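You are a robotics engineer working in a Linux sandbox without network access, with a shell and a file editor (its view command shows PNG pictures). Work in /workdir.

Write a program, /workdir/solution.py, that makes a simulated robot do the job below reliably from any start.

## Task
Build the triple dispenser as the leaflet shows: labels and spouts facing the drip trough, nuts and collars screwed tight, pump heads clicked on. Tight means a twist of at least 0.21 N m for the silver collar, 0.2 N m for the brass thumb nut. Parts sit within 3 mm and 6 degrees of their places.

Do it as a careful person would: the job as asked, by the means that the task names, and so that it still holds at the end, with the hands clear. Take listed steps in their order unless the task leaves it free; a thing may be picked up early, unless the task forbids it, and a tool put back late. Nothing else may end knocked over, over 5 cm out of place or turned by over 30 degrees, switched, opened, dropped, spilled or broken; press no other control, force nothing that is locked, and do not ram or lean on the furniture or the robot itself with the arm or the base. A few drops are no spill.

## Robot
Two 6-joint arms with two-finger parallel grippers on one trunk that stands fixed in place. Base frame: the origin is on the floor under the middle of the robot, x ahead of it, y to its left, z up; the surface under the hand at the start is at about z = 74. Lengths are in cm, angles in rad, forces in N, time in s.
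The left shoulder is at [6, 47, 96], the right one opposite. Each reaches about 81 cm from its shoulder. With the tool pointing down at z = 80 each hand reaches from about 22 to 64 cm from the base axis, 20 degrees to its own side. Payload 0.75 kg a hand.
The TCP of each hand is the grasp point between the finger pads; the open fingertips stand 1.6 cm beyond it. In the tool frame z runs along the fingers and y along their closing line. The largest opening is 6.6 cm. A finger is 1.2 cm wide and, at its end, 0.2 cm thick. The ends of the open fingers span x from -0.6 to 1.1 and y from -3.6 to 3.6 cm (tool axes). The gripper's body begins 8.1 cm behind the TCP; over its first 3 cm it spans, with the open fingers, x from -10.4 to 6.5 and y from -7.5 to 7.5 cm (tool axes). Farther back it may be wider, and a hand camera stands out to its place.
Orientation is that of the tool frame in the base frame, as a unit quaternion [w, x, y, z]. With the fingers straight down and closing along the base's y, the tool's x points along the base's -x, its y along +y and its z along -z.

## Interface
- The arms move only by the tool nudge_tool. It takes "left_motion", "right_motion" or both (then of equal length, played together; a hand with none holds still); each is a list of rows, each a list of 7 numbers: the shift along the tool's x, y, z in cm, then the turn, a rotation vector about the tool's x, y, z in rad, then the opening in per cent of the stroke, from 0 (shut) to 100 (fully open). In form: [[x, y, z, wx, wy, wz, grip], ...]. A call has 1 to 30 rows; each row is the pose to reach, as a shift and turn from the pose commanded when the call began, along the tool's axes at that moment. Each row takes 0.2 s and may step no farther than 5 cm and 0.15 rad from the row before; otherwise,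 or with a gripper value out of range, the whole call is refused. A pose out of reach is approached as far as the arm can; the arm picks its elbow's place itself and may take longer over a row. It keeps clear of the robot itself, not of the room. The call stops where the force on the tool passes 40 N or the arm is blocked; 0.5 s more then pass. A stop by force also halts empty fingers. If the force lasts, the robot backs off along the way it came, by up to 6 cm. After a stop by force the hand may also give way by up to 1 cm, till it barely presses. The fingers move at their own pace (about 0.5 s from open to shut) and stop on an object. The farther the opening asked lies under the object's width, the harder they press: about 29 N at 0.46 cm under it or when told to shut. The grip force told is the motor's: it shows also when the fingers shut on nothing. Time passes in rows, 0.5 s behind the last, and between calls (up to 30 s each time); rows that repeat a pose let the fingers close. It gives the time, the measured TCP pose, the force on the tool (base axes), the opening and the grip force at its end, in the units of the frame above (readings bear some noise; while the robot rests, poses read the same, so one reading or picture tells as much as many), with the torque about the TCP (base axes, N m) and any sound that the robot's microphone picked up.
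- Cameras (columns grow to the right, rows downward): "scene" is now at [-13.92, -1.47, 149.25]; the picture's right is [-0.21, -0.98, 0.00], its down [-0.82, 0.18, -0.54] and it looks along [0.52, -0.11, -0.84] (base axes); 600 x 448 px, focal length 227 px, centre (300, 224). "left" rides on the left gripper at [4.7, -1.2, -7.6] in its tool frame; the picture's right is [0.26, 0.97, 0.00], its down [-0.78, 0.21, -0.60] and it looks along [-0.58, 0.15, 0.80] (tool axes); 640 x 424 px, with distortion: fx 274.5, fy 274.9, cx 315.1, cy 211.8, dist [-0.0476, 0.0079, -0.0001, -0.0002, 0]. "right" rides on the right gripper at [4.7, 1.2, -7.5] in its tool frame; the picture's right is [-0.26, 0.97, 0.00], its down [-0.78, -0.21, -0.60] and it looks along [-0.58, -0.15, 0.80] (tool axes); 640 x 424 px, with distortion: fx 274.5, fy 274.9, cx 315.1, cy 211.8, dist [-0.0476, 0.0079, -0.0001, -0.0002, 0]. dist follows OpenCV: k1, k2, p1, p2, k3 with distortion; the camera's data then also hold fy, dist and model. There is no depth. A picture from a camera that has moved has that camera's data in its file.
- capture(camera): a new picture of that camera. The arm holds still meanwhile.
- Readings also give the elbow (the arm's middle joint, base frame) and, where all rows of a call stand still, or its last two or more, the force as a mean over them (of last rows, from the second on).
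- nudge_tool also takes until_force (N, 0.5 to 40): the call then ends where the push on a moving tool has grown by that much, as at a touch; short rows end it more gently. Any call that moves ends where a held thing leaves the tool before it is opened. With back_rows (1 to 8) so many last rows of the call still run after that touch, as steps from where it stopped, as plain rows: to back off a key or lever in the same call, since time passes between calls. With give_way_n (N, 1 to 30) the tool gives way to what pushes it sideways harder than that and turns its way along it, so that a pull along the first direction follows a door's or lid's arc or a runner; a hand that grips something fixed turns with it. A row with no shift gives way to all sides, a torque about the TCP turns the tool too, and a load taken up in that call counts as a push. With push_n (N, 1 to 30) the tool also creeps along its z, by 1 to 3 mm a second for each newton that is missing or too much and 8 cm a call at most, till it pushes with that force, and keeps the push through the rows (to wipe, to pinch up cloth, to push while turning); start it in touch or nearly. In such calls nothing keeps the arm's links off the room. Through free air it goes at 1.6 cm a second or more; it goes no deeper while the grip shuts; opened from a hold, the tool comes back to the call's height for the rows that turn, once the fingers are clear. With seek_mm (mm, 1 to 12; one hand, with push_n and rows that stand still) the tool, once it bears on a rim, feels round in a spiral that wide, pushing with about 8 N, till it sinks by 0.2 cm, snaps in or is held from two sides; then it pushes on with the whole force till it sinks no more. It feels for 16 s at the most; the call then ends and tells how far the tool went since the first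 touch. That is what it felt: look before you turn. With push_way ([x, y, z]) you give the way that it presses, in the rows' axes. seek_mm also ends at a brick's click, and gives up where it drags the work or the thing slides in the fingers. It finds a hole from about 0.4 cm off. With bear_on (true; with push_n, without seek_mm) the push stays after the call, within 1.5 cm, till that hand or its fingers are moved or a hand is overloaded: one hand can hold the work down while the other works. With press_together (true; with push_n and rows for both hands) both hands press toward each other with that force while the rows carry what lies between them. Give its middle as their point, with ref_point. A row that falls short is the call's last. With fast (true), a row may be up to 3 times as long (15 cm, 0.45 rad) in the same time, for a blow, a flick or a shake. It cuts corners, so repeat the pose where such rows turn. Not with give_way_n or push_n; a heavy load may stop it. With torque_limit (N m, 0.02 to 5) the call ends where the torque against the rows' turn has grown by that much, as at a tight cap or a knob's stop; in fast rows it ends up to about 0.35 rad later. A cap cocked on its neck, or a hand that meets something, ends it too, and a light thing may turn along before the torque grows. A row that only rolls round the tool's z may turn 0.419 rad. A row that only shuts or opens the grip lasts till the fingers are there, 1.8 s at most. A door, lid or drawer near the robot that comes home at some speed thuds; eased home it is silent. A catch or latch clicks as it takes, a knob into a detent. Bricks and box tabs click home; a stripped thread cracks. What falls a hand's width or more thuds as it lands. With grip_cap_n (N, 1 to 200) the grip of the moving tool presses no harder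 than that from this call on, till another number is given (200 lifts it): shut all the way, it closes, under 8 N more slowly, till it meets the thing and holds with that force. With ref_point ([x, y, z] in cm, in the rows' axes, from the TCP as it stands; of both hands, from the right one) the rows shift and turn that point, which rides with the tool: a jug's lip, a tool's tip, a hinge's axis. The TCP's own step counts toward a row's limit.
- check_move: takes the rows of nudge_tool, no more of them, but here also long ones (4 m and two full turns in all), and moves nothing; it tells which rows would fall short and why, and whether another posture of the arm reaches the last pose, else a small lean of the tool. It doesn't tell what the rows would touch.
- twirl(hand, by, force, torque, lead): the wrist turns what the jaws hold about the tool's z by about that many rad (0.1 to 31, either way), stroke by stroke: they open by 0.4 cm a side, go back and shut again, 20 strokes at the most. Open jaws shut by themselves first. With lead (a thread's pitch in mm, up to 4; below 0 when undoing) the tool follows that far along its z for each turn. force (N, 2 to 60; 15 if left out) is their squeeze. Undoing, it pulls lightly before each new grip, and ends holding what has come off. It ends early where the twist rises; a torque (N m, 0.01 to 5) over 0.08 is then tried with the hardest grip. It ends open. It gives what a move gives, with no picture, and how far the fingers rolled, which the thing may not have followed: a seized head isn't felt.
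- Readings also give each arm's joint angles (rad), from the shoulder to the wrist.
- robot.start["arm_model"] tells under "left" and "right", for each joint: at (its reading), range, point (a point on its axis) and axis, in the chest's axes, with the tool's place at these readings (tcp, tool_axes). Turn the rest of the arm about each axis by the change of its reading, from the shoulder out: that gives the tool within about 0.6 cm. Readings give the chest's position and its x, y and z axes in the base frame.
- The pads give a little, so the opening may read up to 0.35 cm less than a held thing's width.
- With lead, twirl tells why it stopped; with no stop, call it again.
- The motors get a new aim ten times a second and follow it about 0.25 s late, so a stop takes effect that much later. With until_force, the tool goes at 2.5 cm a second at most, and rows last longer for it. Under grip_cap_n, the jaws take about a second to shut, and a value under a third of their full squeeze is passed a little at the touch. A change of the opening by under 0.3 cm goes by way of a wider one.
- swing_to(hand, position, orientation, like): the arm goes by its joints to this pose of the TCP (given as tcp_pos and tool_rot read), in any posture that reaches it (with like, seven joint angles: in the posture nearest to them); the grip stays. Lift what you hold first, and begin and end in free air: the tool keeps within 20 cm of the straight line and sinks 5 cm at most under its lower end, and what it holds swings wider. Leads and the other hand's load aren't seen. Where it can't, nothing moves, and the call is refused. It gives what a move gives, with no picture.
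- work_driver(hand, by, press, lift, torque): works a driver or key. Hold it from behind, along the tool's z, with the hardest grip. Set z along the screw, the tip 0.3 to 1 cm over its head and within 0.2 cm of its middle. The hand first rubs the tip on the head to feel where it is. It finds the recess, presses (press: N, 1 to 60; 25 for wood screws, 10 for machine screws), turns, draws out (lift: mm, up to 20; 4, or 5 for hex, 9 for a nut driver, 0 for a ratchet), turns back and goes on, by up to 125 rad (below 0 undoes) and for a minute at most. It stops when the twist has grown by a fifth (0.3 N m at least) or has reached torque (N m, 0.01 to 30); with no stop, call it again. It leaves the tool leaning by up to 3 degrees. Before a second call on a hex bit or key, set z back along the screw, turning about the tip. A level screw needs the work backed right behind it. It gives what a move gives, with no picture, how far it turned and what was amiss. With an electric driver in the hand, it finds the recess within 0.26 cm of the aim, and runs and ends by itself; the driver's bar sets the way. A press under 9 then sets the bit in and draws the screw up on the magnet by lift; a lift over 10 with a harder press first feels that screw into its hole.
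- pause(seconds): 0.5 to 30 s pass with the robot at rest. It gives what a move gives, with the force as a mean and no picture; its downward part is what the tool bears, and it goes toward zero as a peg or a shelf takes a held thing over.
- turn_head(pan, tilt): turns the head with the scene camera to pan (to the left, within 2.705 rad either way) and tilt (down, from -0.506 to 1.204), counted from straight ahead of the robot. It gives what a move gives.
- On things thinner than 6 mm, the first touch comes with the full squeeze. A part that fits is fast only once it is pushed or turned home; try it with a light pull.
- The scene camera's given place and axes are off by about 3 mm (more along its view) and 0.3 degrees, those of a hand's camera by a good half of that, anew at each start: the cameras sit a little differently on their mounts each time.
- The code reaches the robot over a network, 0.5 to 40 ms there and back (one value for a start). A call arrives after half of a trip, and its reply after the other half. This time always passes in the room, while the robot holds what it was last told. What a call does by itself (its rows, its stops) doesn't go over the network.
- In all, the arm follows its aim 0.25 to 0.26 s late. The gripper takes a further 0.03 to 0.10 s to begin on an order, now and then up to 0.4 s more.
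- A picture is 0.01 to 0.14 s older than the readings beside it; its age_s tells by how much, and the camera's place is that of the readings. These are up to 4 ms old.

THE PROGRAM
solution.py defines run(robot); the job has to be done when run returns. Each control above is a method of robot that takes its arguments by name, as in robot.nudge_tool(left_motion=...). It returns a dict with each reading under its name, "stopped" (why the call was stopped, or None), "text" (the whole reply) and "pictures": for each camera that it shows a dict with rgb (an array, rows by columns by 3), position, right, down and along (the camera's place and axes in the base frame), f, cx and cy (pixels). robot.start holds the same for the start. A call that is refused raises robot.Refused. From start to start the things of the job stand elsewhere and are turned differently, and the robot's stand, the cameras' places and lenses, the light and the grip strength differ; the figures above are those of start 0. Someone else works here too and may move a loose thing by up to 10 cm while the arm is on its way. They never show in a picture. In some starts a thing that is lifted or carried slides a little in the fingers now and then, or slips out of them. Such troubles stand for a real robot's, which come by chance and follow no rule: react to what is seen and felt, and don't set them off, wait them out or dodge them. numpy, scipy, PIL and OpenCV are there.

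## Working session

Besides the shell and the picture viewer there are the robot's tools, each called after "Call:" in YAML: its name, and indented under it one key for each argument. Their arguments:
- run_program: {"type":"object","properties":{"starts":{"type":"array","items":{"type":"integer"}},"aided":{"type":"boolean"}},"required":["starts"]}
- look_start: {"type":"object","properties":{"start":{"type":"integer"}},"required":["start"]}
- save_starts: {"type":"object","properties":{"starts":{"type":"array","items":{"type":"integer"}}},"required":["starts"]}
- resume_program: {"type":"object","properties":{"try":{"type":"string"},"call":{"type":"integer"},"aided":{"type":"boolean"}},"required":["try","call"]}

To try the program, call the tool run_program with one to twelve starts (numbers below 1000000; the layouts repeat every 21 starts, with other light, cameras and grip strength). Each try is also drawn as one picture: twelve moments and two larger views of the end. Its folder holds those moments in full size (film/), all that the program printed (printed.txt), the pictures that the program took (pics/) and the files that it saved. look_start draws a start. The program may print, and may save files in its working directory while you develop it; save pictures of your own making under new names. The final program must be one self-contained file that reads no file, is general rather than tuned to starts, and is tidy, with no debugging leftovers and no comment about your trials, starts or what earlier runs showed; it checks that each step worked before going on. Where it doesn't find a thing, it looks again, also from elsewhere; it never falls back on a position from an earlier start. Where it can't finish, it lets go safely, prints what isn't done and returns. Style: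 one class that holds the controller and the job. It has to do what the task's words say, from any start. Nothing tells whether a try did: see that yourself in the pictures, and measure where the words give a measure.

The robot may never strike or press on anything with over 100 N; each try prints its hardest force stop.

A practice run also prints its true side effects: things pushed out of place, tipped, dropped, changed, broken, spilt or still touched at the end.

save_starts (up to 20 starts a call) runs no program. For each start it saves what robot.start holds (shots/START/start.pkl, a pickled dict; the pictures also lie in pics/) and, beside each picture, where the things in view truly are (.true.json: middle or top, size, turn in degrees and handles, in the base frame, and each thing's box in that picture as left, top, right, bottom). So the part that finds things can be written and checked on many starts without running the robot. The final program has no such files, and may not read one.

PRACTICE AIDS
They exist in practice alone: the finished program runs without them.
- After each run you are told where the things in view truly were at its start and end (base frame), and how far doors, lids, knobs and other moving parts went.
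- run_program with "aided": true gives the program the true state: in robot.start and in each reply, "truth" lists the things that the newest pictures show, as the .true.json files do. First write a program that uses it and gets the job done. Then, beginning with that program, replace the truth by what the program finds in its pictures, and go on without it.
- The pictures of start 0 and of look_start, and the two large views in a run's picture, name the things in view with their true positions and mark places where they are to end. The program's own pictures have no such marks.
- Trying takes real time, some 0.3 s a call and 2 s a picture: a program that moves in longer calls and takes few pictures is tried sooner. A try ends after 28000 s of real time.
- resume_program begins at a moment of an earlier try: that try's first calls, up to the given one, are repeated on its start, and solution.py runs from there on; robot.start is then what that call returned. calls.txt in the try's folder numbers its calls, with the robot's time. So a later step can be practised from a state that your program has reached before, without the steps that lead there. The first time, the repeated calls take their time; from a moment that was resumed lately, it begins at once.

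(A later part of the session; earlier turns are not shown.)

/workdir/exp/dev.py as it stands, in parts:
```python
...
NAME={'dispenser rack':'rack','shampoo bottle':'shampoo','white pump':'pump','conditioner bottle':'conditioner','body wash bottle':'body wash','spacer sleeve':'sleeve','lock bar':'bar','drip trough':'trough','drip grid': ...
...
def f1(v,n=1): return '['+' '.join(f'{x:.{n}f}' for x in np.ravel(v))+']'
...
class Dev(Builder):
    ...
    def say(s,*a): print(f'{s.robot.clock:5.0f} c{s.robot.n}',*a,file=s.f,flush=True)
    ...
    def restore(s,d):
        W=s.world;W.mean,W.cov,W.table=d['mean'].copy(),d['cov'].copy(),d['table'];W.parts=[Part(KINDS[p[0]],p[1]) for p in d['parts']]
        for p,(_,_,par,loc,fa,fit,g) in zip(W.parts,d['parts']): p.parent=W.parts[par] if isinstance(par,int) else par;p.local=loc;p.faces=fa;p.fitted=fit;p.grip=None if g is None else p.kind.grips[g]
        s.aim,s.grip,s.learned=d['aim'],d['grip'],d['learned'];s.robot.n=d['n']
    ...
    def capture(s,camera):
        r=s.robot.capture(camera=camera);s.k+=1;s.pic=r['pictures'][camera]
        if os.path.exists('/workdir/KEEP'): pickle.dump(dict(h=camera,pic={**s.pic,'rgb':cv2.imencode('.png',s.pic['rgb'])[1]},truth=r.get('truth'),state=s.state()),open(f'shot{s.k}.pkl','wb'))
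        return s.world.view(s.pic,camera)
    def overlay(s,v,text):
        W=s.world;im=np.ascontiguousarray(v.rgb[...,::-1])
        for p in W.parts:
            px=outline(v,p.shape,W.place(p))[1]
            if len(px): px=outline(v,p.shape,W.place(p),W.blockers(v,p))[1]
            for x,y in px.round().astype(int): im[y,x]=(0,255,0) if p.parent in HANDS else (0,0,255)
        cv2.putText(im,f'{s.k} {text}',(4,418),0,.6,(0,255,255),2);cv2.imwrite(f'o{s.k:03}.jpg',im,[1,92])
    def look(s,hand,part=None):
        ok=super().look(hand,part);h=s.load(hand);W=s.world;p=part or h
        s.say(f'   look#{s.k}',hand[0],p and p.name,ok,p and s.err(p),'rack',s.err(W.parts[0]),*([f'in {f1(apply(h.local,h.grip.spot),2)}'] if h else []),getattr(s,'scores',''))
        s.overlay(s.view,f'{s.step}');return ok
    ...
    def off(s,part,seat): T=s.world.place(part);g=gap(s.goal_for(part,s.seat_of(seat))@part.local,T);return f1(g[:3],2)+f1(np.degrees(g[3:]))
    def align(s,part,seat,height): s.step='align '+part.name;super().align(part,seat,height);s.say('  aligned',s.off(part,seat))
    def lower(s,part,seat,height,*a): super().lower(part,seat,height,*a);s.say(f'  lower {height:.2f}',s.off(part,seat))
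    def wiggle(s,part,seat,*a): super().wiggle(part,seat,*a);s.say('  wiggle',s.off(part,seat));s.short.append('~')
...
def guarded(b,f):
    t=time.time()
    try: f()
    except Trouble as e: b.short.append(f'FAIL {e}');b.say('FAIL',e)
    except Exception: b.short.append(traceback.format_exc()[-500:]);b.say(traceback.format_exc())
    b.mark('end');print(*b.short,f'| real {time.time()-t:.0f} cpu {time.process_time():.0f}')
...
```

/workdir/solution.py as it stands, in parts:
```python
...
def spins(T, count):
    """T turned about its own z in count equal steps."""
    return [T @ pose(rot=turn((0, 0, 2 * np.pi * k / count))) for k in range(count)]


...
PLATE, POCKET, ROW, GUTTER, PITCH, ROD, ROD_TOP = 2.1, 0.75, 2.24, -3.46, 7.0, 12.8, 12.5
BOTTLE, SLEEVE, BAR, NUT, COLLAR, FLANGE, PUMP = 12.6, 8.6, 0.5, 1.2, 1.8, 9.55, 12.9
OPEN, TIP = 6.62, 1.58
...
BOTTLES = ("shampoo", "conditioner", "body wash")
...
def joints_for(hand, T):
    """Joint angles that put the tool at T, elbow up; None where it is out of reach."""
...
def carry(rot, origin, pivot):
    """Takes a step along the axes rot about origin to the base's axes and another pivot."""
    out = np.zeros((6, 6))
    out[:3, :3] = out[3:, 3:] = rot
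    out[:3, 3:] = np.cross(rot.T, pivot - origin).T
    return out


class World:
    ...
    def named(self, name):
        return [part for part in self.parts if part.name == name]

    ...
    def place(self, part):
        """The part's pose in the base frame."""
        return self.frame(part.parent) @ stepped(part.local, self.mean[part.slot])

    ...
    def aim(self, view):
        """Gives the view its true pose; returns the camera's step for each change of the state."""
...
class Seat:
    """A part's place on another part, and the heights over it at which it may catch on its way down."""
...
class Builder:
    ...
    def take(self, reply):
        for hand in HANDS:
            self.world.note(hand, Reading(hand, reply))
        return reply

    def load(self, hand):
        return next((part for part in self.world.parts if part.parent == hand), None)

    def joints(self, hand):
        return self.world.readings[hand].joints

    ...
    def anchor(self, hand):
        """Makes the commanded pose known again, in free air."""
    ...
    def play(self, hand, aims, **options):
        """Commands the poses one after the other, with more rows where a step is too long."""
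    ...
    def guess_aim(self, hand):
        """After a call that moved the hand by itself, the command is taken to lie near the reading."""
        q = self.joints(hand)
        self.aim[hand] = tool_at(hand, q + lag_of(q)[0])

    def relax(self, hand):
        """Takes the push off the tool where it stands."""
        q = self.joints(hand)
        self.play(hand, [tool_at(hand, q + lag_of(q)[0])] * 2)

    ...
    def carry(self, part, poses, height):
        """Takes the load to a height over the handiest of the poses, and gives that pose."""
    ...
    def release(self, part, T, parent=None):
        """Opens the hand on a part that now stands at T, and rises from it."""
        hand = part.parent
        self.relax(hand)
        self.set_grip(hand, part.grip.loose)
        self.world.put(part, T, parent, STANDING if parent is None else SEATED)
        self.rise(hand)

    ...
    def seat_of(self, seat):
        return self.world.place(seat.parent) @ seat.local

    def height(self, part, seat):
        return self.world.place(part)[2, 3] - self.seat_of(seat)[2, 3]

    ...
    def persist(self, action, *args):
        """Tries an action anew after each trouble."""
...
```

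```bash
cd /workdir; cat src/i_ctrl.py src/j_see.py
```

```text
# ------------------------------------------------------------------ the controller and the job

class Trouble(Exception):
    """A step did not work."""


def other(hand):
    return "left" if hand == "right" else "right"


def side_of(hand):
    return 1 if hand == "left" else -1


def pitched(x, y, z, pitch=0.0, yaw=0.0):
    """A tool pose with the fingers down, pitched forward and then turned."""
    return pose((x, y, z), turn((0, 0, yaw)) @ turn((0, -pitch, 0)) @ DOWN)


def parked(hand):
    return pitched(27, 51 * side_of(hand), 106, 0.0, -0.26 * side_of(hand))


HOME = 33.5, -5.5
SWEEP = ((27, 18, -0.1), (50, 21, 0.0), (52, 43, 0.0), (39, 45, -0.1), (27, 43, -0.1))


class Builder:
    """Moves the arms, keeps track of the parts and builds the dispenser."""

    def __init__(self, robot):
        self.robot, self.world = robot, World()
        self.aim, self.grip, self.view = {}, {hand: 100.0 for hand in HANDS}, None
        self.learned = {hand: np.zeros((2, 6)) for hand in HANDS}
        self.take(robot.start)

    # -------------------------------------------------------------- talking to the robot

    def take(self, reply):
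        for hand in HANDS:
            self.world.note(hand, Reading(hand, reply))
        return reply

    def load(self, hand):
        return next((part for part in self.world.parts if part.parent == hand), None)

    def joints(self, hand):
        return self.world.readings[hand].joints

    def lead(self, hand, q, way):
        """How far the command has to lead joints at q that move this way (+1, -1)."""
        steady, friction = lag_of(q)
        return steady + way * friction + np.where(way > 0, *self.learned[hand])

    def anchor(self, hand):
        """Makes the commanded pose known again, in free air."""
        q = self.world.readings[hand].joints
        q = np.clip(q + lag_of(q)[0], LOWEST - 0.05, HIGHEST + 0.05)
        T = tool_at(hand, q)
        like = np.insert(q * (-1, 1, 1, -1, 1, -1) if hand == "left" else q, 2, 0.0)
        self.take(self.robot.swing_to(hand=hand, position=T[:3, 3].tolist(), like=like.tolist(),
                                      orientation=np.roll(Rotation.from_matrix(T[:3, :3]).as_quat(), 1).tolist()))
        self.aim[hand] = T

    def play(self, hand, aims, **options):
        """Commands the poses one after the other, with more rows where a step is too long."""
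        poses, last = [], self.aim[hand]
        for T in aims:
            step = gap(last, T)
            count = int(max(norm(step[:3]) / 4.8, norm(step[3:]) / 0.14)) + 1
            poses += [stepped(last, step * (k + 1) / count) for k in range(count)]
            last = T
        for first in range(0, len(poses), 30):
            back = inv(self.aim[hand])
            rows = [[*(back @ T)[:3, 3].tolist(), *turn_of((back @ T)[:3, :3]).tolist(), self.grip[hand]]
                    for T in poses[first:first + 30]]
            reply = self.take(self.robot.nudge_tool(**{hand + "_motion": rows}, **options))
            self.aim[hand] = poses[first:first + 30][-1]
            if reply["stopped"]:
                self.guess_aim(hand)
                break
        return reply

    def guess_aim(self, hand):
        """After a call that moved the hand by itself, the command is taken to lie near the reading."""
        q = self.joints(hand)
        self.aim[hand] = tool_at(hand, q + lag_of(q)[0])

    def relax(self, hand):
        """Takes the push off the tool where it stands."""
        q = self.joints(hand)
        self.play(hand, [tool_at(hand, q + lag_of(q)[0])] * 2)

    def set_grip(self, hand, width):
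        self.grip[hand] = float(np.clip(100 * width / OPEN, 0, 100))
        self.play(hand, [self.aim[hand]] * 3)
        return self.world.readings[hand].width

    def capture(self, camera):
        return self.world.view(self.robot.capture(camera=camera)["pictures"][camera], camera)

    # -------------------------------------------------------------- moving

    def drive(self, hand, targets, learn=True, **options):
        """Takes the joints through the targets, leading each by its sag and friction."""
        start = q = self.joints(hand)
        aimed = joints_for(hand, self.aim[hand])
        extra = (start if aimed is None else aimed) - start - lag_of(start)[0]
        aims, ways = [], np.zeros(6)
        for target in targets:
            moves = np.abs(target - q) > 0.0012
            ways = np.where(moves, np.sign(target - q), ways)
            q = np.where(moves, target, q)
            command = q + np.where(ways != 0, self.lead(hand, q, ways), lag_of(q)[0] + extra)
            command[2] = max(command[2], CRANK + 0.08)
            aims.append(tool_at(hand, command))
        reply = self.play(hand, aims, **options)
        if learn and not reply["stopped"]:
            short = np.clip(q - self.joints(hand), -0.01, 0.01)
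            for row, way in enumerate((1, -1)):
                self.learned[hand][row] = np.clip(self.learned[hand][row] + 0.6 * short * (ways == way), -0.03, 0.03)
        return reply

    def follow(self, hand, tools, speed, learn=True, **options):
        """Moves the tool through true poses, easing in and out; speed in cm a row."""
        reads = [self.world.readings[hand].pose] + [self.world.as_read(hand, T) for T in tools]
        steps = [gap(a, b) for a, b in zip(reads, reads[1:])]
        marks = np.r_[0, np.cumsum([max(norm(s[:3]), 30 * norm(s[3:]), 1e-6) for s in steps])]
        ramp_rows = 3 if speed > 1 else 1
        count = int(np.ceil(marks[-1] / speed)) + ramp_rows - 1
        pace = np.minimum(np.minimum(np.arange(1, count + 1), np.arange(count, 0, -1) * 0.7) / ramp_rows, 1)
        targets = []
        for at in np.cumsum(pace) / pace.sum() * marks[-1]:
            k = min(np.searchsorted(marks, at - 1e-9) - 1, len(steps) - 1)
            T = stepped(reads[k], steps[k] * (at - marks[k]) / (marks[k + 1] - marks[k]))
            targets.append(joints_for(hand, within_reach(hand, T)))
        return self.drive(hand, targets, learn, **options)

    def travel(self, hand, goal, speed=3.6):
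        """Takes the tool to a true pose by the lowest way that keeps clear of everything."""
        part = self.load(hand)
        load = None if part is None else apply(part.local, part.shape.skin)
        width = max(self.world.readings[hand].width, self.grip[hand] * OPEN / 100)
        self.make_room(hand, goal)
        room, best = Room(self.world, hand), (-np.inf, None)
        for tools in routes(hand, within_reach(hand, self.world.tool(hand)), goal):
            free = np.minimum(*room.clearance(tools, width, load))
            steps = np.arange(len(tools))
            wanted = np.minimum(np.minimum(free[0] - 0.2 + 0.5 * steps, free[-1] - 0.2 + 0.5 * steps[::-1]), 2.3)
            best = max(best, ((free - wanted).min(), tools), key=lambda option: option[0])
            if best[0] >= 0:
                break
        if best[0] < -1.5:
            raise Trouble(f"the {hand} arm has no free way")
        reply = self.follow(hand, best[1][1:], speed)
        if reply["stopped"]:
            raise Trouble(f"the {hand} arm was stopped: {reply['stopped']}")

    def park(self, hand):
        self.travel(hand, parked(hand))

    def make_room(self, hand, goal):
        """Parks the other arm if it may be in the way."""
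        far = side_of(hand) * (goal[1, 3] - self.world.tool(other(hand))[1, 3])
        if far < 38 and self.world.tool(other(hand))[1, 3] * side_of(hand) > -42:
            self.park(other(hand))

    def trim(self, hand, goal, point, within=0.05):
        """Brings a point of the tool over its place at the goal pose, and turns the tool right, by the wrist."""
        for _ in range(6):
            now = self.world.tool(hand)
            miss = np.r_[(apply(goal, point) - apply(now, point))[:2], gap(now, goal)[5]]
            if norm(miss[:2]) < within and abs(miss[2]) < 0.008:
                break
            q = self.joints(hand)
            if norm(miss[:2]) > 0.45:
                self.follow(hand, [shifted(goal, UP * (now[2, 3] - goal[2, 3]))], 0.5)
                continue
            slope = jacobian(hand, q, apply(tool_at(hand, q), point))[[0, 1, 5], 3:]
            self.drive(hand, [q + np.r_[0, 0, 0, np.linalg.solve(slope, miss)]])
        return norm((apply(goal, point) - apply(self.world.tool(hand), point))[:2])

    # -------------------------------------------------------------- looking

    def viewpoint(self, spot, distance, normals=(UP,), part=None):
        """A hand and a tool pose whose camera has a free view of a spot, from the side of one of the normals."""
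        options = []
        for hand in HANDS:
            eye = np.array([4.72, -1.24 * side_of(hand), -7.58])
            sight = eye + distance * np.array([-0.28, 0.08 * side_of(hand), 0.957])
            for yaw in np.radians(np.arange(-180, 180, 20)):
                for pitch in np.radians(np.arange(-20, 41, 15)):
                    rot = pitched(0, 0, 0, pitch, yaw)[:3, :3]
                    T = pose(spot - rot @ sight, rot)
                    facing = max(normal @ (apply(T, eye) - spot) / distance for normal in normals)
                    if facing > 0.3:
                        cost = 4 * (1 - facing) + strain(hand, T, 59.5)
                        options.append((cost, (cost, hand, T, apply(T, eye))))

        def cost_of(option):
            cost, hand, T, eye = option
            line = spot + np.outer(np.linspace(0.12, 1, 25), eye - spot)
            hidden = Room(self.world, hand, [part]).distance(line, table=False).min() < 0.8
            return cost + 3 * hidden if np.min(Room(self.world, hand).clearance([T], OPEN)) > 2.5 else np.inf

        chosen = cheapest(options, cost_of)[1]
        return None if chosen is None else chosen[1:3]

    def look_from(self, hand, T):
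        self.grip[hand] = 100.0
        self.travel(hand, T)
        return self.capture(hand)

    def survey(self):
        """Finds the table and the rack, learns the errors of both arms, and gives views of the whole table."""
        world = self.world
        for hand in HANDS:
            self.anchor(hand)
            self.follow(hand, [parked(hand)], 3.6)
            world.learn_mount(self.robot.capture(camera=hand)["pictures"][hand], hand)
        self.take(self.robot.turn_head(pan=0.0, tilt=0.9))
        scene = self.capture("scene")
        world.table = table_outline(scene)
        for name, area in (("rack", WHOLE_TABLE), ("leaflet", (60, 92, -35, 35))):
            found = Search(world, [scene], area).find(KINDS[name])
            if not found:
                raise Trouble(f"the {name} is not to be seen")
            world.add(KINDS[name], found[0][1])
        rack, views = world.parts[0], [scene]
        world.observe(scene, world.parts)
        for hand in HANDS:
            side = side_of(hand)
            view = self.look_from(hand, pitched(world.place(rack)[0, 3] - 9, 15 * side, 103, 0.0, -0.26 * side))
            world.observe(view, [rack], world.register(view, [rack], 0.13))
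            views += [view] + self.sweep(hand, world.parts)
        return views

    def sweep(self, hand, parts, shift=0.0):
        """Views from all over one hand's half of the table."""
        views, side = [], side_of(hand)
        for x, y, pitch in SWEEP:
            views.append(self.look_from(hand, pitched(x, (y + shift) * side, 103, pitch, -0.26 * side)))
            self.world.observe(views[-1], parts, self.world.register(views[-1], parts))
        return views

    def take_stock(self, views):
        """Adds the things that the views show and that are still missing; gives the names of those not found."""
        world = self.world
        for stock in STOCK:
            for view in views:
                world.aim(view)
            search = Search(world, views)
            for name in stock:
                missing = stock[name] - len(world.named(name))
                rest = pose(1.4 * UP * (name == "bar"))
                for score, T in search.find(KINDS[name], missing, rest)[:missing] if missing else ():
                    if score < 1:
                        break
                    new = [world.add(KINDS[name], T)]
                    if name == "stand":
                        new += [world.add(KINDS["pump"], T @ pose((5.5 * k, 0, 10.6 - FLANGE)), new[0], SEATED) for k in (-1, 0, 1)]
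                    if name == "bar":
                        new.append(world.add(KINDS["rest"], T @ inv(rest)))
                    for part in new:
                        search.leave_out(part.shape, world.place(part))
            for view in views:
                world.observe(view, world.parts, world.register(view, world.parts) if stock is STOCK[0] else ())
        for view in views:
            world.read_labels(view)
        return [name for stock in STOCK for name in stock if len(world.named(name)) < stock[name]]

    def look(self, hand, part=None):
        """Fits what a hand's camera shows, its load included; tells whether a part is where it is thought to be."""
        world, held = self.world, self.load(hand)
        view = self.view = self.capture(hand)
        hints = dict(world.register(view, [thing for thing in world.parts if thing is not held], 0.025))
        there = True
        if part is not None:
            score, hints[part], _ = slide(view, part.kind, hints.get(part, world.place(part)), 1.0, 0.12, world.blockers(view, part))
            there = score > 0.35
            if not there:
                del hints[part]
        if held is not None:
            tool, T = world.tool(hand), world.place(held)
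            world.loosen(held, (0.04, 0.01, 0.06, 0.004, 0.012, 0.004), tool)
            steps = [(np.r_[0.05 * UP, 0, 0, 0], 10), (np.r_[0.05 * np.cross(tool[:3, 1], UP), 0, 0, 0], 5),
                     (np.r_[0, 0, 0, 0.015 * tool[:3, 1]], 8)]
            score, step = match(view, outline(view, held.shape, T), steps, tool[:3, 3])
            if score > 0.3:
                hints[held] = stepped(T, step, tool[:3, 3])
        found = world.observe(view, [thing for thing in world.parts if there or thing is not part], list(hints.items()))
        return there and (part is None or found.get(part, (0,))[0] > 0.3)

    def seek(self, part, views=()):
        """Finds a part again that is not where it was: nearby first, then all over the table."""
        world, views = self.world, list(views)
        part = part.parent if isinstance(part.parent, Part) and part.parent.name == "stand" else part
        x, y = world.place(part)[:2, 3]
        reach = 13 + np.abs(part.shape.corners[..., :2]).max()
        area = x - reach, x + reach, y - reach, y + reach
        others = [thing for thing in world.parts if thing not in world.family(part)]
        for stage in range(4):
            if stage == 1:
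                for distance, normal in ((34, UP), (28, turn((0.5 * np.sign(y), 0, 0)) @ UP)):
                    where = self.viewpoint(np.array([x, y, TABLE + 2]), distance, [normal], part)
                    if where is not None:
                        views.append(self.look_from(*where))
                        world.observe(views[-1], others, world.register(views[-1], others, 0.025))
            if stage > 1:
                area = WHOLE_TABLE
                views += self.sweep(HANDS[(stage + int(y < 0)) % 2], others)
            if views:
                search = Search(world, views, area, world.family(part))
                rests = [pose(), pose(1.4 * UP)] if part.name == "bar" else [pose()]
                found = [entry for rest in rests for entry in search.find(part.kind, 1, rest)]
                score, T = max(found, key=lambda entry: entry[0], default=(0, None))
                if score > 1:
                    world.put(part, T)
                    part.faces[:] = 0
                    world.observe(views[-1], world.parts)
                    for view in views:
                        world.read_labels(view)
                    return
        raise Trouble(f"the {part.name} is not to be found")

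    def label_known(self, bottle):
        """Looks at a bottle's sides till the label's is known, and makes that side its front."""
        world = self.world
        for looks in range(3):
            first, second = np.sort(bottle.faces)[:1:-1]
            if (first > 0.4 and first > second + 0.4) or (first > -0.2 and second < -0.3):
                side = int(bottle.faces.argmax())
                bottle.local, bottle.faces = spins(bottle.local, 4)[side], np.array([3.0, -1, -1, -1])
                return True
            T = world.place(bottle)
            normals = [-side[:3, 1] for side, seen in zip(spins(T, 4), bottle.faces) if seen > min(-0.3, second - 0.01)]
            where = self.viewpoint(apply(T, (0, 0, 4.5)), 22 + 4 * looks, normals, bottle)
            if where is None or looks == 2:
                return False
            self.grip[where[0]] = 100.0
            self.travel(*where)
            if self.look(where[0], bottle):
                world.read_labels(self.view)
            else:
                self.seek(bottle, [self.view])
```

```bash
cd /workdir; cat src/k_hand.py src/l_job.py exp/dev.py; cat lg.sh build.py
```

```text
    # -------------------------------------------------------------- picking up and setting down

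    def source(self, part):
        """The station at which a part lies."""
        T = self.world.place(part)
        return Station(self.world, part, spins(T, 1 if part.kind.alike else 24), 11.0 if part.name == "pump" else HOVER, True)

    def settle(self, hand, goal, point, within=0.05):
        """Brings the tool to a goal close by, exactly over it and about at its height."""
        for _ in range(2):
            miss = gap(self.world.tool(hand), goal)
            if abs(miss[2]) > 0.2 or norm(miss[3:5]) > 0.025:
                self.follow(hand, [goal], 0.5)
        return self.trim(hand, goal, point, within)

    def grasp(self, part, hold, source):
        """Shuts a hand on a part."""
        world, hand, grip = self.world, hold.hand, hold.grip
        planned = world.place(part)
        tool = inv(planned) @ source.best(hold)[1] @ hold.tool
        self.grip[hand] = 100 * grip.opening / OPEN
        self.travel(hand, shifted(planned @ tool, UP * HOVER))
        world.loosen(part, (0.15, 0.15, 0, 0, 0, 0.02) if part.parent is None else SEATED)
        for heights in ((HOVER - 0.7, 0), (0,)):
            if not self.look(hand, part):
                self.rise(hand)
                self.seek(part, [self.view])
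                raise Trouble(f"the {part.name} had been moved")
            if norm(gap(planned, world.place(part))[:3]) > 1.5:
                raise Trouble(f"the {part.name} stands elsewhere")
            goal = world.place(part) @ tool
            if len(heights) > 1:
                self.follow(hand, [shifted(goal, UP * height) for height in heights], 0.7)
            else:
                self.settle(hand, goal, apply(inv(tool), grip.spot), 0.08)
        if abs(self.set_grip(hand, 0) - grip.width + 0.05) > 0.45:
            self.set_grip(hand, grip.opening)
            self.rise(hand)
            raise Trouble(f"the {part.name} was not caught")
        T, tool = world.place(part), world.tool(hand)
        world.put(part, shifted(T, -tool[:3, 1] * apply(inv(tool) @ T, grip.spot)[1]), hand, np.zeros(6))
        world.loosen(part, (0.1, 0.03, 0.12, 0.01, 0.015, 0.02), tool)
        part.grip = grip

    def rise(self, hand, height=HOVER):
        """Lifts the tool straight up."""
        now = self.world.tool(hand)
        self.follow(hand, [shifted(now, UP * up) for up in np.linspace(0, height, 5)[1:]], 0.8)

    def pick(self, part, hold, source):
        self.grasp(part, hold, source)
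        self.rise(hold.hand, source.rise)

    def goal_for(self, part, T, height=0.0):
        """The tool's pose that holds its load at a height over T, turned as little as the load's shape allows."""
        now = self.world.place(part)
        spin = wrap(yaw_of(inv(T) @ now), 2 * np.pi / part.kind.alike if part.kind.alike else 1e-9)
        T = T @ pose(rot=turn((0, 0, yaw_of(inv(T) @ now) - spin)))
        return shifted(T, UP * height) @ inv(part.local)

    def carry(self, part, poses, height):
        """Takes the load to a height over the handiest of the poses, and gives that pose."""
        hand = part.parent
        hold = Hold(hand, part.grip, inv(part.local), 0, 0)
        station = Station(self.world, part, poses, height)
        T = station.best(hold)[1]
        if T is None:
            T = min(poses, key=lambda T: strain(hand, shifted(T @ hold.tool, UP * height), 60.3))
        self.travel(hand, shifted(T @ hold.tool, UP * height))
        return T

    def release(self, part, T, parent=None):
        """Opens the hand on a part that now stands at T, and rises from it."""
        hand = part.parent
        self.relax(hand)
        self.set_grip(hand, part.grip.loose)
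        self.world.put(part, T, parent, STANDING if parent is None else SEATED)
        self.rise(hand)

    def set_down(self, part, poses):
        world, hand = self.world, part.parent
        T = self.carry(part, poses, 1.8)
        self.look(hand)
        self.follow(hand, [self.goal_for(part, T, height) for height in (1.2, -0.6)], 0.3, False)
        now = world.place(part)
        self.release(part, standing(*now[:2, 3], yaw_of(now)))

    def put_by(self, part, hands=HANDS, keep_out=()):
        """Moves a part to a free spot on the table from which one of the hands takes it easily."""
        world, source, holds = self.world, self.source(part), holds_of(part.kind)
        spots = free_spots(world, part, keep_out)
        grips = np.array([T[:3, 3] for T, _ in spots]).reshape(-1, 3) + UP * (part.kind.grips[0].spot[2] + HOVER)
        first = np.min([np.maximum(reach_cost(hand, grips), best_hold([hold for hold in holds if hold.hand == hand], [source])[0])
                        for hand in HANDS], 0)
        later = np.min([reach_cost(hand, grips) for hand in hands], 0)
        later += 0.015 * np.linalg.norm(grips - world.place(part)[:3, 3], axis=1) + [0.12 * max(4.5 - left, 0) ** 2 for _, left in spots]
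        plans = {}

        def cost_of(k):
            station = Station(world, part, spins(spots[k][0], 2 if part.kind.alike == 2 else 24))
            cost, hold = best_hold(holds, [source, station])
            plans[k] = hold, station
            return 0.5 * cost + later[k]

        bounds = 0.5 * first + later + 0.15
        order = np.argsort(bounds)
        chosen = cheapest([(bounds[k], k) for k in np.r_[order[:30], order[30:1500:21]]], cost_of)[1]
        if chosen is None:
            raise Trouble(f"there is no way to move the {part.name}")
        hold, station = plans[chosen]
        self.pick(part, hold, source)
        self.set_down(part, station.poses)

    # -------------------------------------------------------------- fitting

    def seat_of(self, seat):
        return self.world.place(seat.parent) @ seat.local

    def height(self, part, seat):
        return self.world.place(part)[2, 3] - self.seat_of(seat)[2, 3]

    def align(self, part, seat, height):
        """Holds the load exactly over its seat, by what the hand's camera shows of both."""
        hand = part.parent
        for _ in range(3):
            self.look(hand)
            goal = self.goal_for(part, self.seat_of(seat), height)
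            miss = gap(self.world.place(part), goal @ part.local)
            if norm(miss[:2]) < 0.06 and abs(miss[5]) < 0.008 and abs(miss[2]) < 0.3:
                break
            self.settle(hand, goal, part.local[:3, 3])

    def lower(self, part, seat, height, speed=0.3):
        start = self.height(part, seat)
        self.follow(part.parent, [self.goal_for(part, self.seat_of(seat), level) for level in np.linspace(start, height, 5)[1:]], speed, False)

    def wiggle(self, part, seat, height, radius):
        """Circles with a light push, so that the load finds its way in."""
        hand, targets = part.parent, []
        goal = self.goal_for(part, self.seat_of(seat), height)
        twist = radius / max(np.abs(part.shape.corners[..., 0]).max(), 4) * (part.kind.alike > 0)
        for k in range(1, 25):
            size, angle = min(k / 12, 1, (24 - k) / 3), k * np.pi / 3.3
            step = size * np.r_[radius * np.cos(angle), radius * np.sin(angle), 0, 0, 0, twist * np.sin(0.62 * angle)]
            targets.append(joints_for(hand, self.world.as_read(hand, stepped(goal, step))))
        self.drive(hand, targets, False)

    def insert(self, part, seat):
        """Lowers the load into its seat, past each level at which it may catch."""
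        self.carry(part, spins(self.seat_of(seat), part.kind.alike or 24), seat.catches[0] + 1.2)
        for catch in seat.catches:
            if self.height(part, seat) > catch + 1.5:
                self.lower(part, seat, catch + 0.7, 0.6)
            for radius in (0.15, 0.25, 0.35):
                self.align(part, seat, catch + 0.5)
                self.lower(part, seat, catch - 0.9)
                if self.height(part, seat) > catch - 0.35:
                    self.wiggle(part, seat, catch - 0.9, radius)
                if self.height(part, seat) < catch - 0.35:
                    break
                self.rise(part.parent, 0.7)
            else:
                raise Trouble(f"the {part.name} does not go in")
        if self.height(part, seat) > 1.2:
            self.lower(part, seat, 0.7, 0.6)
        self.lower(part, seat, -0.7)
        if self.height(part, seat) > 0.3:
            self.wiggle(part, seat, -0.9, 0.15)
        if self.height(part, seat) > 0.4:
            raise Trouble(f"the {part.name} does not go all the way in")
        self.release(part, self.goal_for(part, self.seat_of(seat)) @ part.local, seat.parent)

    def fetch(self, part, seat):
        """Picks a part up in a way that suits its seat, by way of a handier spot if need be."""
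        holds = [hold for hold in holds_of(part.kind) if not (seat.screwed and hold.pitch)]
        target = Station(self.world, part, spins(self.seat_of(seat), part.kind.alike or 24), seat.catches[0] + 1.2)
        least, easiest = best_hold(holds, [target])
        if easiest is None:
            raise Trouble(f"the place of the {part.name} is out of reach")
        for detour in (2.5, 5.0, np.inf):
            if part.name not in BOTTLES or self.label_known(part):
                source = self.source(part)
                cost, hold = best_hold(holds, [source, target], np.inf if part.name == "pump" else least + detour)
                if hold is not None and (cost < least + detour or part.name == "pump"):
                    return self.pick(part, hold, source)
            if part.name != "pump":
                self.put_by(part, [easiest.hand])
        raise Trouble(f"the {part.name} cannot be brought to its place")

    # -------------------------------------------------------------- the job

    def persist(self, action, *args):
        """Tries an action anew after each trouble."""
        for left in range(5, -1, -1):
            try:
                return action(*args)
            except Trouble as trouble:
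                if not left:
                    raise
                self.recover(trouble)

    def recover(self, trouble):
        for hand in HANDS:
            part = self.load(hand)
            if part is not None and self.world.readings[hand].width < part.grip.width - 0.6:
                now = self.world.place(part)
                self.world.put(part, standing(*now[:2, 3], yaw_of(now)))
                self.seek(part)

    def bring_rack(self):
        """Clears a lane and slides the rack to where the arms reach all its seats from straight above."""
        world = self.world
        rack = world.named("rack")[0]
        home = standing(*HOME, np.copysign(np.pi / 2, yaw_of(world.place(rack)))) @ pose((0, -ROW, 0))
        for _ in range(12):
            T = world.place(rack)
            way = gap(T, home)
            if norm(way[:2]) < 1.2 and abs(way[5]) < 0.12:
                return
            lane = [stepped(T, way * share) for share in np.linspace(0, 1, 7)]
            room = Room(world, None, world.parts, [(rack.shape, at) for at in lane[1:]])
            blocking = [part for part in world.parts if part.kind.grips and part is not rack and part.parent is None
                        and world.place(part)[2, 3] < TABLE + 0.5
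                        and room.distance(apply(world.place(part), part.shape.skin), table=False).min() < 1.5]
            if blocking:
                part = max(blocking, key=lambda thing: thing.shape.box[1][2])
                hands = ["right"] if part.name in ("collar", "head") else HANDS
                self.put_by(part, hands, [(rack.shape, at) for at in lane])
            else:
                self.drag(rack, lane)
        raise Trouble("the rack does not get to its place")

    def drag(self, rack, lane):
        world, source = self.world, self.source(rack)
        for count in (7, 4, 2):
            hold = best_hold(holds_of(rack.kind), [source] + [Station(world, rack, [T]) for T in lane[1:count]])[1]
            if hold is not None:
                break
        else:
            raise Trouble("the rack is out of reach")
        self.grasp(rack, hold, source)
        hand, goal = hold.hand, lane[count - 1] @ inv(rack.local)
        self.follow(hand, [T @ inv(rack.local) for T in lane[1:count]], 0.8, False)
        aim = goal
        for _ in range(3):
            miss = gap(world.tool(hand), goal) * (1, 1, 0, 0, 0, 1)
            if norm(miss[:2]) < 0.4:
                break
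            aim = stepped(aim, 0.8 * miss)
            self.follow(hand, [aim], 0.8, False)
        now = world.place(rack)
        self.release(rack, standing(*now[:2, 3], yaw_of(now)))
        self.grip[hand] = 100.0
        self.rise(hand, 7.0)
        world.loosen(rack, (0.5, 0.5, 0, 0, 0, 0.1))
        if not self.look(hand, rack):
            self.seek(rack, [self.view])

    def fit(self, part, seat):
        if part.parent not in HANDS:
            self.fetch(part, seat)
        self.insert(part, seat)
        part.fitted = True

    def fill(self, name, seats):
        """Fits the parts of a name into the seats, pairing them from right to left."""
        world = self.world
        parts = sorted(world.named(name), key=lambda part: world.place(part)[1, 3])
        for part, seat in zip(parts, sorted(seats, key=lambda seat: self.seat_of(seat)[1, 3])):
            self.persist(self.fit, part, seat)

    def build(self):
        world = self.world
        views = self.survey()
        for shift in (-4, 4):
            if self.take_stock(views):
                views += [view for hand in HANDS for view in self.sweep(hand, world.parts, shift)]
            else:
                break
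        self.assemble()

    def assemble(self):
        world = self.world
        rack = world.named("rack")[0]
        self.persist(self.bring_rack)
        self.fill("trough", [Seat(rack, (0, GUTTER, POCKET), [PLATE - POCKET])])
        self.fill("grid", [Seat(world.named("trough")[0], (0, 0, 0.28), [2.27])])
        pockets = [Seat(rack, (k * PITCH, ROW, POCKET), [PLATE - POCKET]) for k in (-1, 0, 1)]
        for name, seat in sorted(zip(BOTTLES, pockets), key=lambda pair: self.seat_of(pair[1])[1, 3]):
            self.fill(name, [seat])
        self.fill("sleeve", [Seat(rack, (x, ROW, PLATE), [ROD_TOP - PLATE]) for x in (-ROD, ROD)])
        self.fill("bar", [Seat(rack, (0, ROW, PLATE + SLEEVE), [POCKET + BOTTLE - PLATE - SLEEVE, ROD_TOP - PLATE - SLEEVE])])
import pickle,time,os,traceback
NAME={'dispenser rack':'rack','shampoo bottle':'shampoo','white pump':'pump','conditioner bottle':'conditioner','body wash bottle':'body wash','spacer sleeve':'sleeve','lock bar':'bar','drip trough':'trough','drip grid':'grid','silver collar':'collar','black pump head':'head','brass thumb nut':'nut'}
cv2.setNumThreads(1)
def f1(v,n=1): return '['+' '.join(f'{x:.{n}f}' for x in np.ravel(v))+']'
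class Spy:
    def __init__(s,robot,owner): s.r=robot;s.o=owner;s.start=robot.start;s.n=0;s.clock=0;s.truth=None
    def __getattr__(s,k):
        f=getattr(s.r,k)
        def g(**a):
            s.n+=1;r=f(**a);s.clock=r.get('clock',s.clock);s.truth=r.get('truth',s.truth) if k=='capture' else s.truth;s.reply=r
            t=r.get('text','')
            snd=[l for l in t.splitlines() if any(w in l.lower() for w in('sound','click','thud','crack','heard'))]
            if r.get('stopped') or snd: s.o.say('  !',k,r.get('stopped'),*snd)
            if k=='twirl' or a.get('seek_mm'): s.o.say('  TEXT',{x:y for x,y in a.items() if 'motion' not in x},[l for l in t.splitlines() if not l.startswith(('left_','right_','chest','head','clock'))])
            return r
        return g
class Dev(Builder):
    def __init__(s,robot):
        s.f=open('log.txt','w');s.k=0;s.step='';s.short=[];s.shots=[]
        super().__init__(robot);s.robot=Spy(robot,s)
    def say(s,*a): print(f'{s.robot.clock:5.0f} c{s.robot.n}',*a,file=s.f,flush=True)
    def state(s):
        W=s.world;ix=lambda p:W.parts.index(p) if isinstance(p,Part) else p
        return dict(mean=W.mean,cov=W.cov,table=W.table,parts=[(p.name,p.slot,ix(p.parent),p.local,p.faces,p.fitted,p.grip and p.kind.grips.index(p.grip)) for p in W.parts],aim=s.aim,grip=s.grip,learned=s.learned,rd={h:vars(r) for h,r in W.readings.items()},n=s.robot.n)
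    def restore(s,d):
        W=s.world;W.mean,W.cov,W.table=d['mean'].copy(),d['cov'].copy(),d['table'];W.parts=[Part(KINDS[p[0]],p[1]) for p in d['parts']]
        for p,(_,_,par,loc,fa,fit,g) in zip(W.parts,d['parts']): p.parent=W.parts[par] if isinstance(par,int) else par;p.local=loc;p.faces=fa;p.fitted=fit;p.grip=None if g is None else p.kind.grips[g]
        s.aim,s.grip,s.learned=d['aim'],d['grip'],d['learned'];s.robot.n=d['n']
    def mark(s,name):
        pickle.dump(s.state(),open(f'state{s.robot.n}.pkl','wb'));s.say('==',name)
    def true_of(s,p):
        T=s.world.place(p);c=[]
        for t in s.robot.truth or []:
            if NAME.get(t['name'])==p.name:
                X=standing(*t['centre'][:2],np.radians(t['yaw']),t['foot_top_z'][0])@pose((0,1.7*(p.name=='head'),0));c.append((norm(gap(T,X)[:3]),X))
        return min(c,key=lambda a:a[0])[1] if c else None
    def err(s,p):
        X=s.true_of(p)
        if X is None: return '-'
        T=s.world.place(p);return f1((T-X)[:3,3])+(f'{np.degrees(wrap(yaw_of(T)-yaw_of(X),2*np.pi/p.kind.alike)):.0f}' if p.kind.alike else '')
    def capture(s,camera):
        r=s.robot.capture(camera=camera);s.k+=1;s.pic=r['pictures'][camera]
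        if os.path.exists('/workdir/KEEP'): pickle.dump(dict(h=camera,pic={**s.pic,'rgb':cv2.imencode('.png',s.pic['rgb'])[1]},truth=r.get('truth'),state=s.state()),open(f'shot{s.k}.pkl','wb'))
        return s.world.view(s.pic,camera)
    def overlay(s,v,text):
        W=s.world;im=np.ascontiguousarray(v.rgb[...,::-1])
        for p in W.parts:
            px=outline(v,p.shape,W.place(p))[1]
            if len(px): px=outline(v,p.shape,W.place(p),W.blockers(v,p))[1]
            for x,y in px.round().astype(int): im[y,x]=(0,255,0) if p.parent in HANDS else (0,0,255)
        cv2.putText(im,f'{s.k} {text}',(4,418),0,.6,(0,255,255),2);cv2.imwrite(f'o{s.k:03}.jpg',im,[1,92])
    def look(s,hand,part=None):
        ok=super().look(hand,part);h=s.load(hand);W=s.world;p=part or h
        s.say(f'   look#{s.k}',hand[0],p and p.name,ok,p and s.err(p),'rack',s.err(W.parts[0]),*([f'in {f1(apply(h.local,h.grip.spot),2)}'] if h else []),getattr(s,'scores',''))
        s.overlay(s.view,f'{s.step}');return ok
    def grasp(s,part,hold,source):
        s.step='grasp '+part.name;s.say('grasp',part.name,hold.hand,hold.pitch,f1(s.world.place(part)[:3,3]));super().grasp(part,hold,source);s.say('  width',s.world.readings[hold.hand].width)
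    def set_down(s,part,poses): s.step='down '+part.name;super().set_down(part,poses);s.say('down',part.name,f1(s.world.place(part)[:3,3]))
    def off(s,part,seat): T=s.world.place(part);g=gap(s.goal_for(part,s.seat_of(seat))@part.local,T);return f1(g[:3],2)+f1(np.degrees(g[3:]))
    def align(s,part,seat,height): s.step='align '+part.name;super().align(part,seat,height);s.say('  aligned',s.off(part,seat))
    def lower(s,part,seat,height,*a): super().lower(part,seat,height,*a);s.say(f'  lower {height:.2f}',s.off(part,seat))
    def wiggle(s,part,seat,*a): super().wiggle(part,seat,*a);s.say('  wiggle',s.off(part,seat));s.short.append('~')
    def seek(s,part,*a): s.say('seek',part.name);s.short.append('seek:'+part.name);super().seek(part,*a);s.say('  found',f1(s.world.place(part)[:3,3]),s.err(part))
    def label_known(s,b): f=f1(b.faces);k=super().label_known(b);s.say('label',b.name,f,k);return k
    def recover(s,t): s.say('TROUBLE',t);s.short.append(f'<{t}>');super().recover(t)
    def fit(s,part,seat): s.mark('fit '+part.name);super().fit(part,seat);s.short.append(part.name[:2])
    def drag(s,rack,lane): s.mark('drag');super().drag(rack,lane);s.say('dragged',f1(s.world.place(rack)[:2,3]),f'{np.degrees(yaw_of(s.world.place(rack))):.0f}')
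    def assemble(s):
        s.mark('assemble');pickle.dump([(p.name,s.world.place(p),p.faces) for p in s.world.parts]+[('table',s.world.table,0)],open('world.pkl','wb'));super().assemble()
def guarded(b,f):
    t=time.time()
    try: f()
    except Trouble as e: b.short.append(f'FAIL {e}');b.say('FAIL',e)
    except Exception: b.short.append(traceback.format_exc()[-500:]);b.say(traceback.format_exc())
    b.mark('end');print(*b.short,f'| real {time.time()-t:.0f} cpu {time.process_time():.0f}')
def run(robot):
    b=Dev(robot);guarded(b,b.build)
#!/bin/bash
# lg.sh run_start [from-pattern] [n]
sed 's/\b0\././g;s/  */ /g;s/(the readings.*//;s/; the commanded.*//' runs/$1/log.txt | awk -v p="$2" 'p==""||$0~p{f=1} f' | cut -c1-${W:-140} | head -${3:-40}
import glob,sys
parts=sorted(glob.glob('/workdir/src/[a-z]_*.py'))
src=''.join(open(f).read() for f in parts)
for extra in sys.argv[1:]: src+='\n\n'+open(extra).read()
open('/workdir/solution.py','w').write(src)
```

View /workdir/start0/pics/000_scene.png

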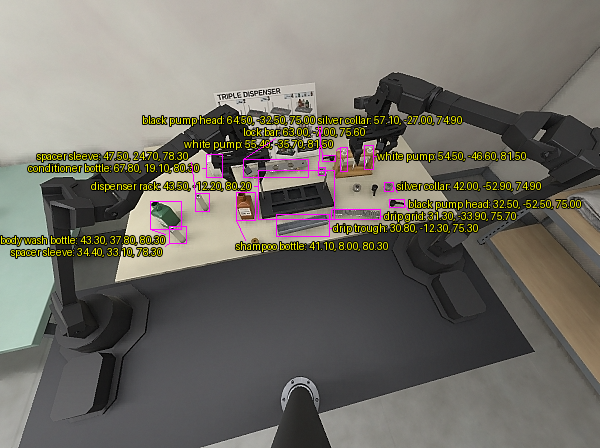

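```bash
cd /workdir; cat > build.py <<'E'
import glob,sys,base64,zlib
parts=sorted(glob.glob('/workdir/src/[a-z]_*.py'))
src=''.join(open(f).read() for f in parts)
for extra in sys.argv[1:]:
    if extra.endswith('.pkl'): src+='\n\nimport base64,zlib,pickle\nSTATE=pickle.loads(zlib.decompress(base64.b64decode(%r)))\n'%base64.b64encode(zlib.compress(open(extra,'rb').read())).decode()
    else: src+='\n\n'+open(extra).read()
open('/workdir/solution.py','w').write(src)
E
python3 - <<'E'
import re
s=open('/workdir/exp/dev.py').read()
s=s.replace("s.f=open('log.txt','w');","s.f=open('log.txt','w');s.plays=[];")
s=s.replace("    def mark(s,name):\n","""    def play(s,hand,aims,**o):
        a0,q0=s.aim[hand],s.joints(hand);r=super().play(hand,aims,**o);h=s.load(hand)
        s.plays.append(dict(h=hand,n=s.robot.n,t=s.robot.clock,a0=joints_for(hand,a0),q0=q0,aims=[joints_for(hand,T) for T in aims],q=s.joints(hand),stop=r['stopped'],load=h and h.name,step=s.step,f=s.world.readings[hand].force,fn=[x.name for x in traceback.extract_stack()[-6:-1]]));return r
    def mark(s,name):
        pickle.dump(s.plays,open('plays.pkl','wb'))
""")
open('/workdir/exp/dev.py','w').write(s)
E
cat > exp/r1.py <<'E'
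def tr(b,name):
    return [(t['centre'],t['foot_top_z'],t['yaw']) for t in b.robot.truth or [] if NAME.get(t['name'])==name and t['foot_top_z'][0]>76.5]
def probe_screw(b,part,seat):
    W=b.world
    b.mark('screw '+part.name)
    b.persist(b.fetch,part,seat);hand=part.parent
    b.carry(part,spins(b.seat_of(seat),24),seat.catches[0]+1.2)
    for catch in seat.catches:
        if b.height(part,seat)>catch+1.5: b.lower(part,seat,catch+.7,.6)
        b.align(part,seat,catch+.5);b.mark('over')
        b.lower(part,seat,catch-.9)
        if b.height(part,seat)>catch-.35: b.wiggle(part,seat,catch-.9,.15)
    b.lower(part,seat,b.height(part,seat)-.9)
    b.look(hand);b.say('rest',b.off(part,seat),tr(b,part.name));b.mark('rests')
    b.relax(hand)
    for k in range(7):
        r=b.take(b.robot.twirl(hand=hand,by=6.28 if k<2 else 12.5,force=15,torque=.3,lead=2.0));b.guess_aim(hand)
        v=b.capture(hand);b.overlay(v,'twirl');b.say('twirled',b.off(part,seat),tr(b,part.name),W.readings[hand].width,f1(b.joints(hand),2))
        if 'tight' in r['text'] or 'twist' in r['text']: break
    b.grip[hand]=100*part.grip.loose/OPEN
    b.release(part,b.seat_of(seat),seat.parent);b.anchor(hand)
def probe_head(b,part,seat):
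    W=b.world;b.mark('head')
    b.persist(b.fetch,part,seat);hand=part.parent
    b.carry(part,[b.seat_of(seat)],seat.catches[0]+1.2)
    b.align(part,seat,seat.catches[0]+.5);b.mark('over')
    for h in (.2,-.4,-1,-1.6,-2.2,-2.8,-3.4):
        b.lower(part,seat,h);b.say('  F',f1(W.readings[hand].force))
        if 'click' in b.robot.reply['text']: break
    b.look(hand);b.say('rest',b.off(part,seat),tr(b,part.name))
    b.release(part,b.seat_of(seat),seat.parent);b.look(hand);b.say(tr(b,part.name))
def steps(b):
    W=b.world;rack=W.named('rack')[0];by_y=lambda ps:sorted(ps,key=lambda p:W.place(p)[1,3])
    def t(f,*a):
        try: f(*a)
        except Trouble as e: b.say('FAIL',e);b.short.append(str(e))
    b.anchor('right');b.anchor('left')
    seats=sorted([Seat(rack,(x,ROW,11.2),[1.3],True) for x in(-ROD,ROD)],key=lambda s:b.seat_of(s)[1,3])
    for p,s in zip(by_y(W.named('nut')),seats): t(probe_screw,b,p,s)
    bottles=by_y([W.named(n)[0] for n in BOTTLES])
    t(b.fill,'pump',[Seat(x,(0,0,BOTTLE-FLANGE),[9.55,2.55]) for x in bottles])
    t(probe_screw,b,by_y(W.named('collar'))[-1],Seat(bottles[0],(0,0,11.2),[4.75,3.1,1.6],True))
    t(probe_head,b,by_y(W.named('head'))[-1],Seat(bottles[0],(0,0,BOTTLE-FLANGE+11.9),[1.0]))
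def run(robot):
    b=Dev(robot);b.restore(STATE);guarded(b,lambda:steps(b))
E
python3 build.py exp/dev.py runs/011_start11/state447.pkl exp/r1.py; python3 -c "
import ast;ast.parse(open('/workdir/solution.py').read())"; tail -3 runs/011_start11/calls.txt | cut -c1-200; ls -la solution.py
```

```text
445 673.7 s nudge_tool
446 675.0 s nudge_tool
447 676.6 s nudge_tool
-rw-r--r-- 1 agent agent 549772 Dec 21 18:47 solution.py
```

Call:
resume_program:
  try: "011_start11"
  call: 447
  aided: true

```text
start 11: the program ran to its end; ended at 1270 s after 412 calls; force stops 4, the hardest at 49 N; side effects: none; picture: runs/012_start11/film.png
truly, at the start (base frame, cm): dispenser rack middle [45.9, 3.3, 80.2], turned 83.0 degrees; shampoo bottle middle [44.6, 24.0, 80.3], turned -81.0 degrees; white pump middle [56.9, -24.1, 81.5], turned 93.0 degrees; conditioner bottle middle [57.7, 28.2, 80.3], turned 175.0 degrees; white pump middle [57.2, -29.6, 81.5], turned 93.0 degrees; body wash bottle middle [37.6, 34.9, 80.3], turned 33.0 degrees; white pump middle [57.5, -35.1, 81.5], turned 93.0 degrees; spacer sleeve middle [27.3, 45.5, 78.3], turned 79.0 degrees; spacer sleeve middle [51.3, 33.7, 78.3], turned 86.0 degrees; lock bar middle [60.7, 8.4, 75.6], turned -97.0 degrees; drip trough middle [32.4, 11.1, 75.3], turned -93.0 degrees; drip grid middle [37.8, -38.5, 75.7], turned 156.0 degrees; silver collar middle [67.5, -15.9, 74.9], turned 0.0 degrees; black pump head middle [48.8, -15.1, 75.0], turned 93.0 degrees; silver collar middle [61.0, -15.8, 74.9], turned 58.0 degrees; black pump head middle [30.4, -21.0, 75.0], turned -5.0 degrees
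truly, at the end (base frame, cm): dispenser rack middle [32.0, -7.6, 80.2], turned 91.0 degrees; shampoo bottle middle [29.2, -8.3, 78.8], turned -170.0 degrees; white pump middle [42.5, 8.0, 75.9], turned 144.0 degrees; conditioner bottle middle [58.2, 27.7, 80.3], turned 174.0 degrees; white pump middle [43.8, 7.6, 74.9], turned -146.0 degrees; body wash bottle middle [38.4, 34.2, 80.3], turned 16.0 degrees; white pump middle [35.8, -8.8, 76.8], turned 178.0 degrees; spacer sleeve middle [27.3, 45.5, 78.3], turned 79.0 degrees; spacer sleeve middle [51.3, 33.7, 78.3], turned 87.0 degrees; lock bar middle [61.2, 8.0, 75.6], turned -97.0 degrees; drip trough middle [35.5, -10.5, 76.9], turned 91.0 degrees; drip grid middle [40.7, -6.2, 75.7], turned 88.0 degrees; silver collar middle [67.5, -15.9, 74.9], turned 0.0 degrees; black pump head middle [56.8, -47.7, 75.0], turned 90.0 degrees; silver collar middle [34.9, -12.4, 78.4], turned -95.0 degrees; black pump head middle [31.3, -48.5, 75.0], turned -75.0 degrees
<the nut was not caught> ~ <the pump does not go all the way in> ~ pu <the pump was not caught> <the pump was not caught> pu <the pump was not caught> pu | real 973 cpu 92
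```

View /workdir/runs/012_start11/film.png

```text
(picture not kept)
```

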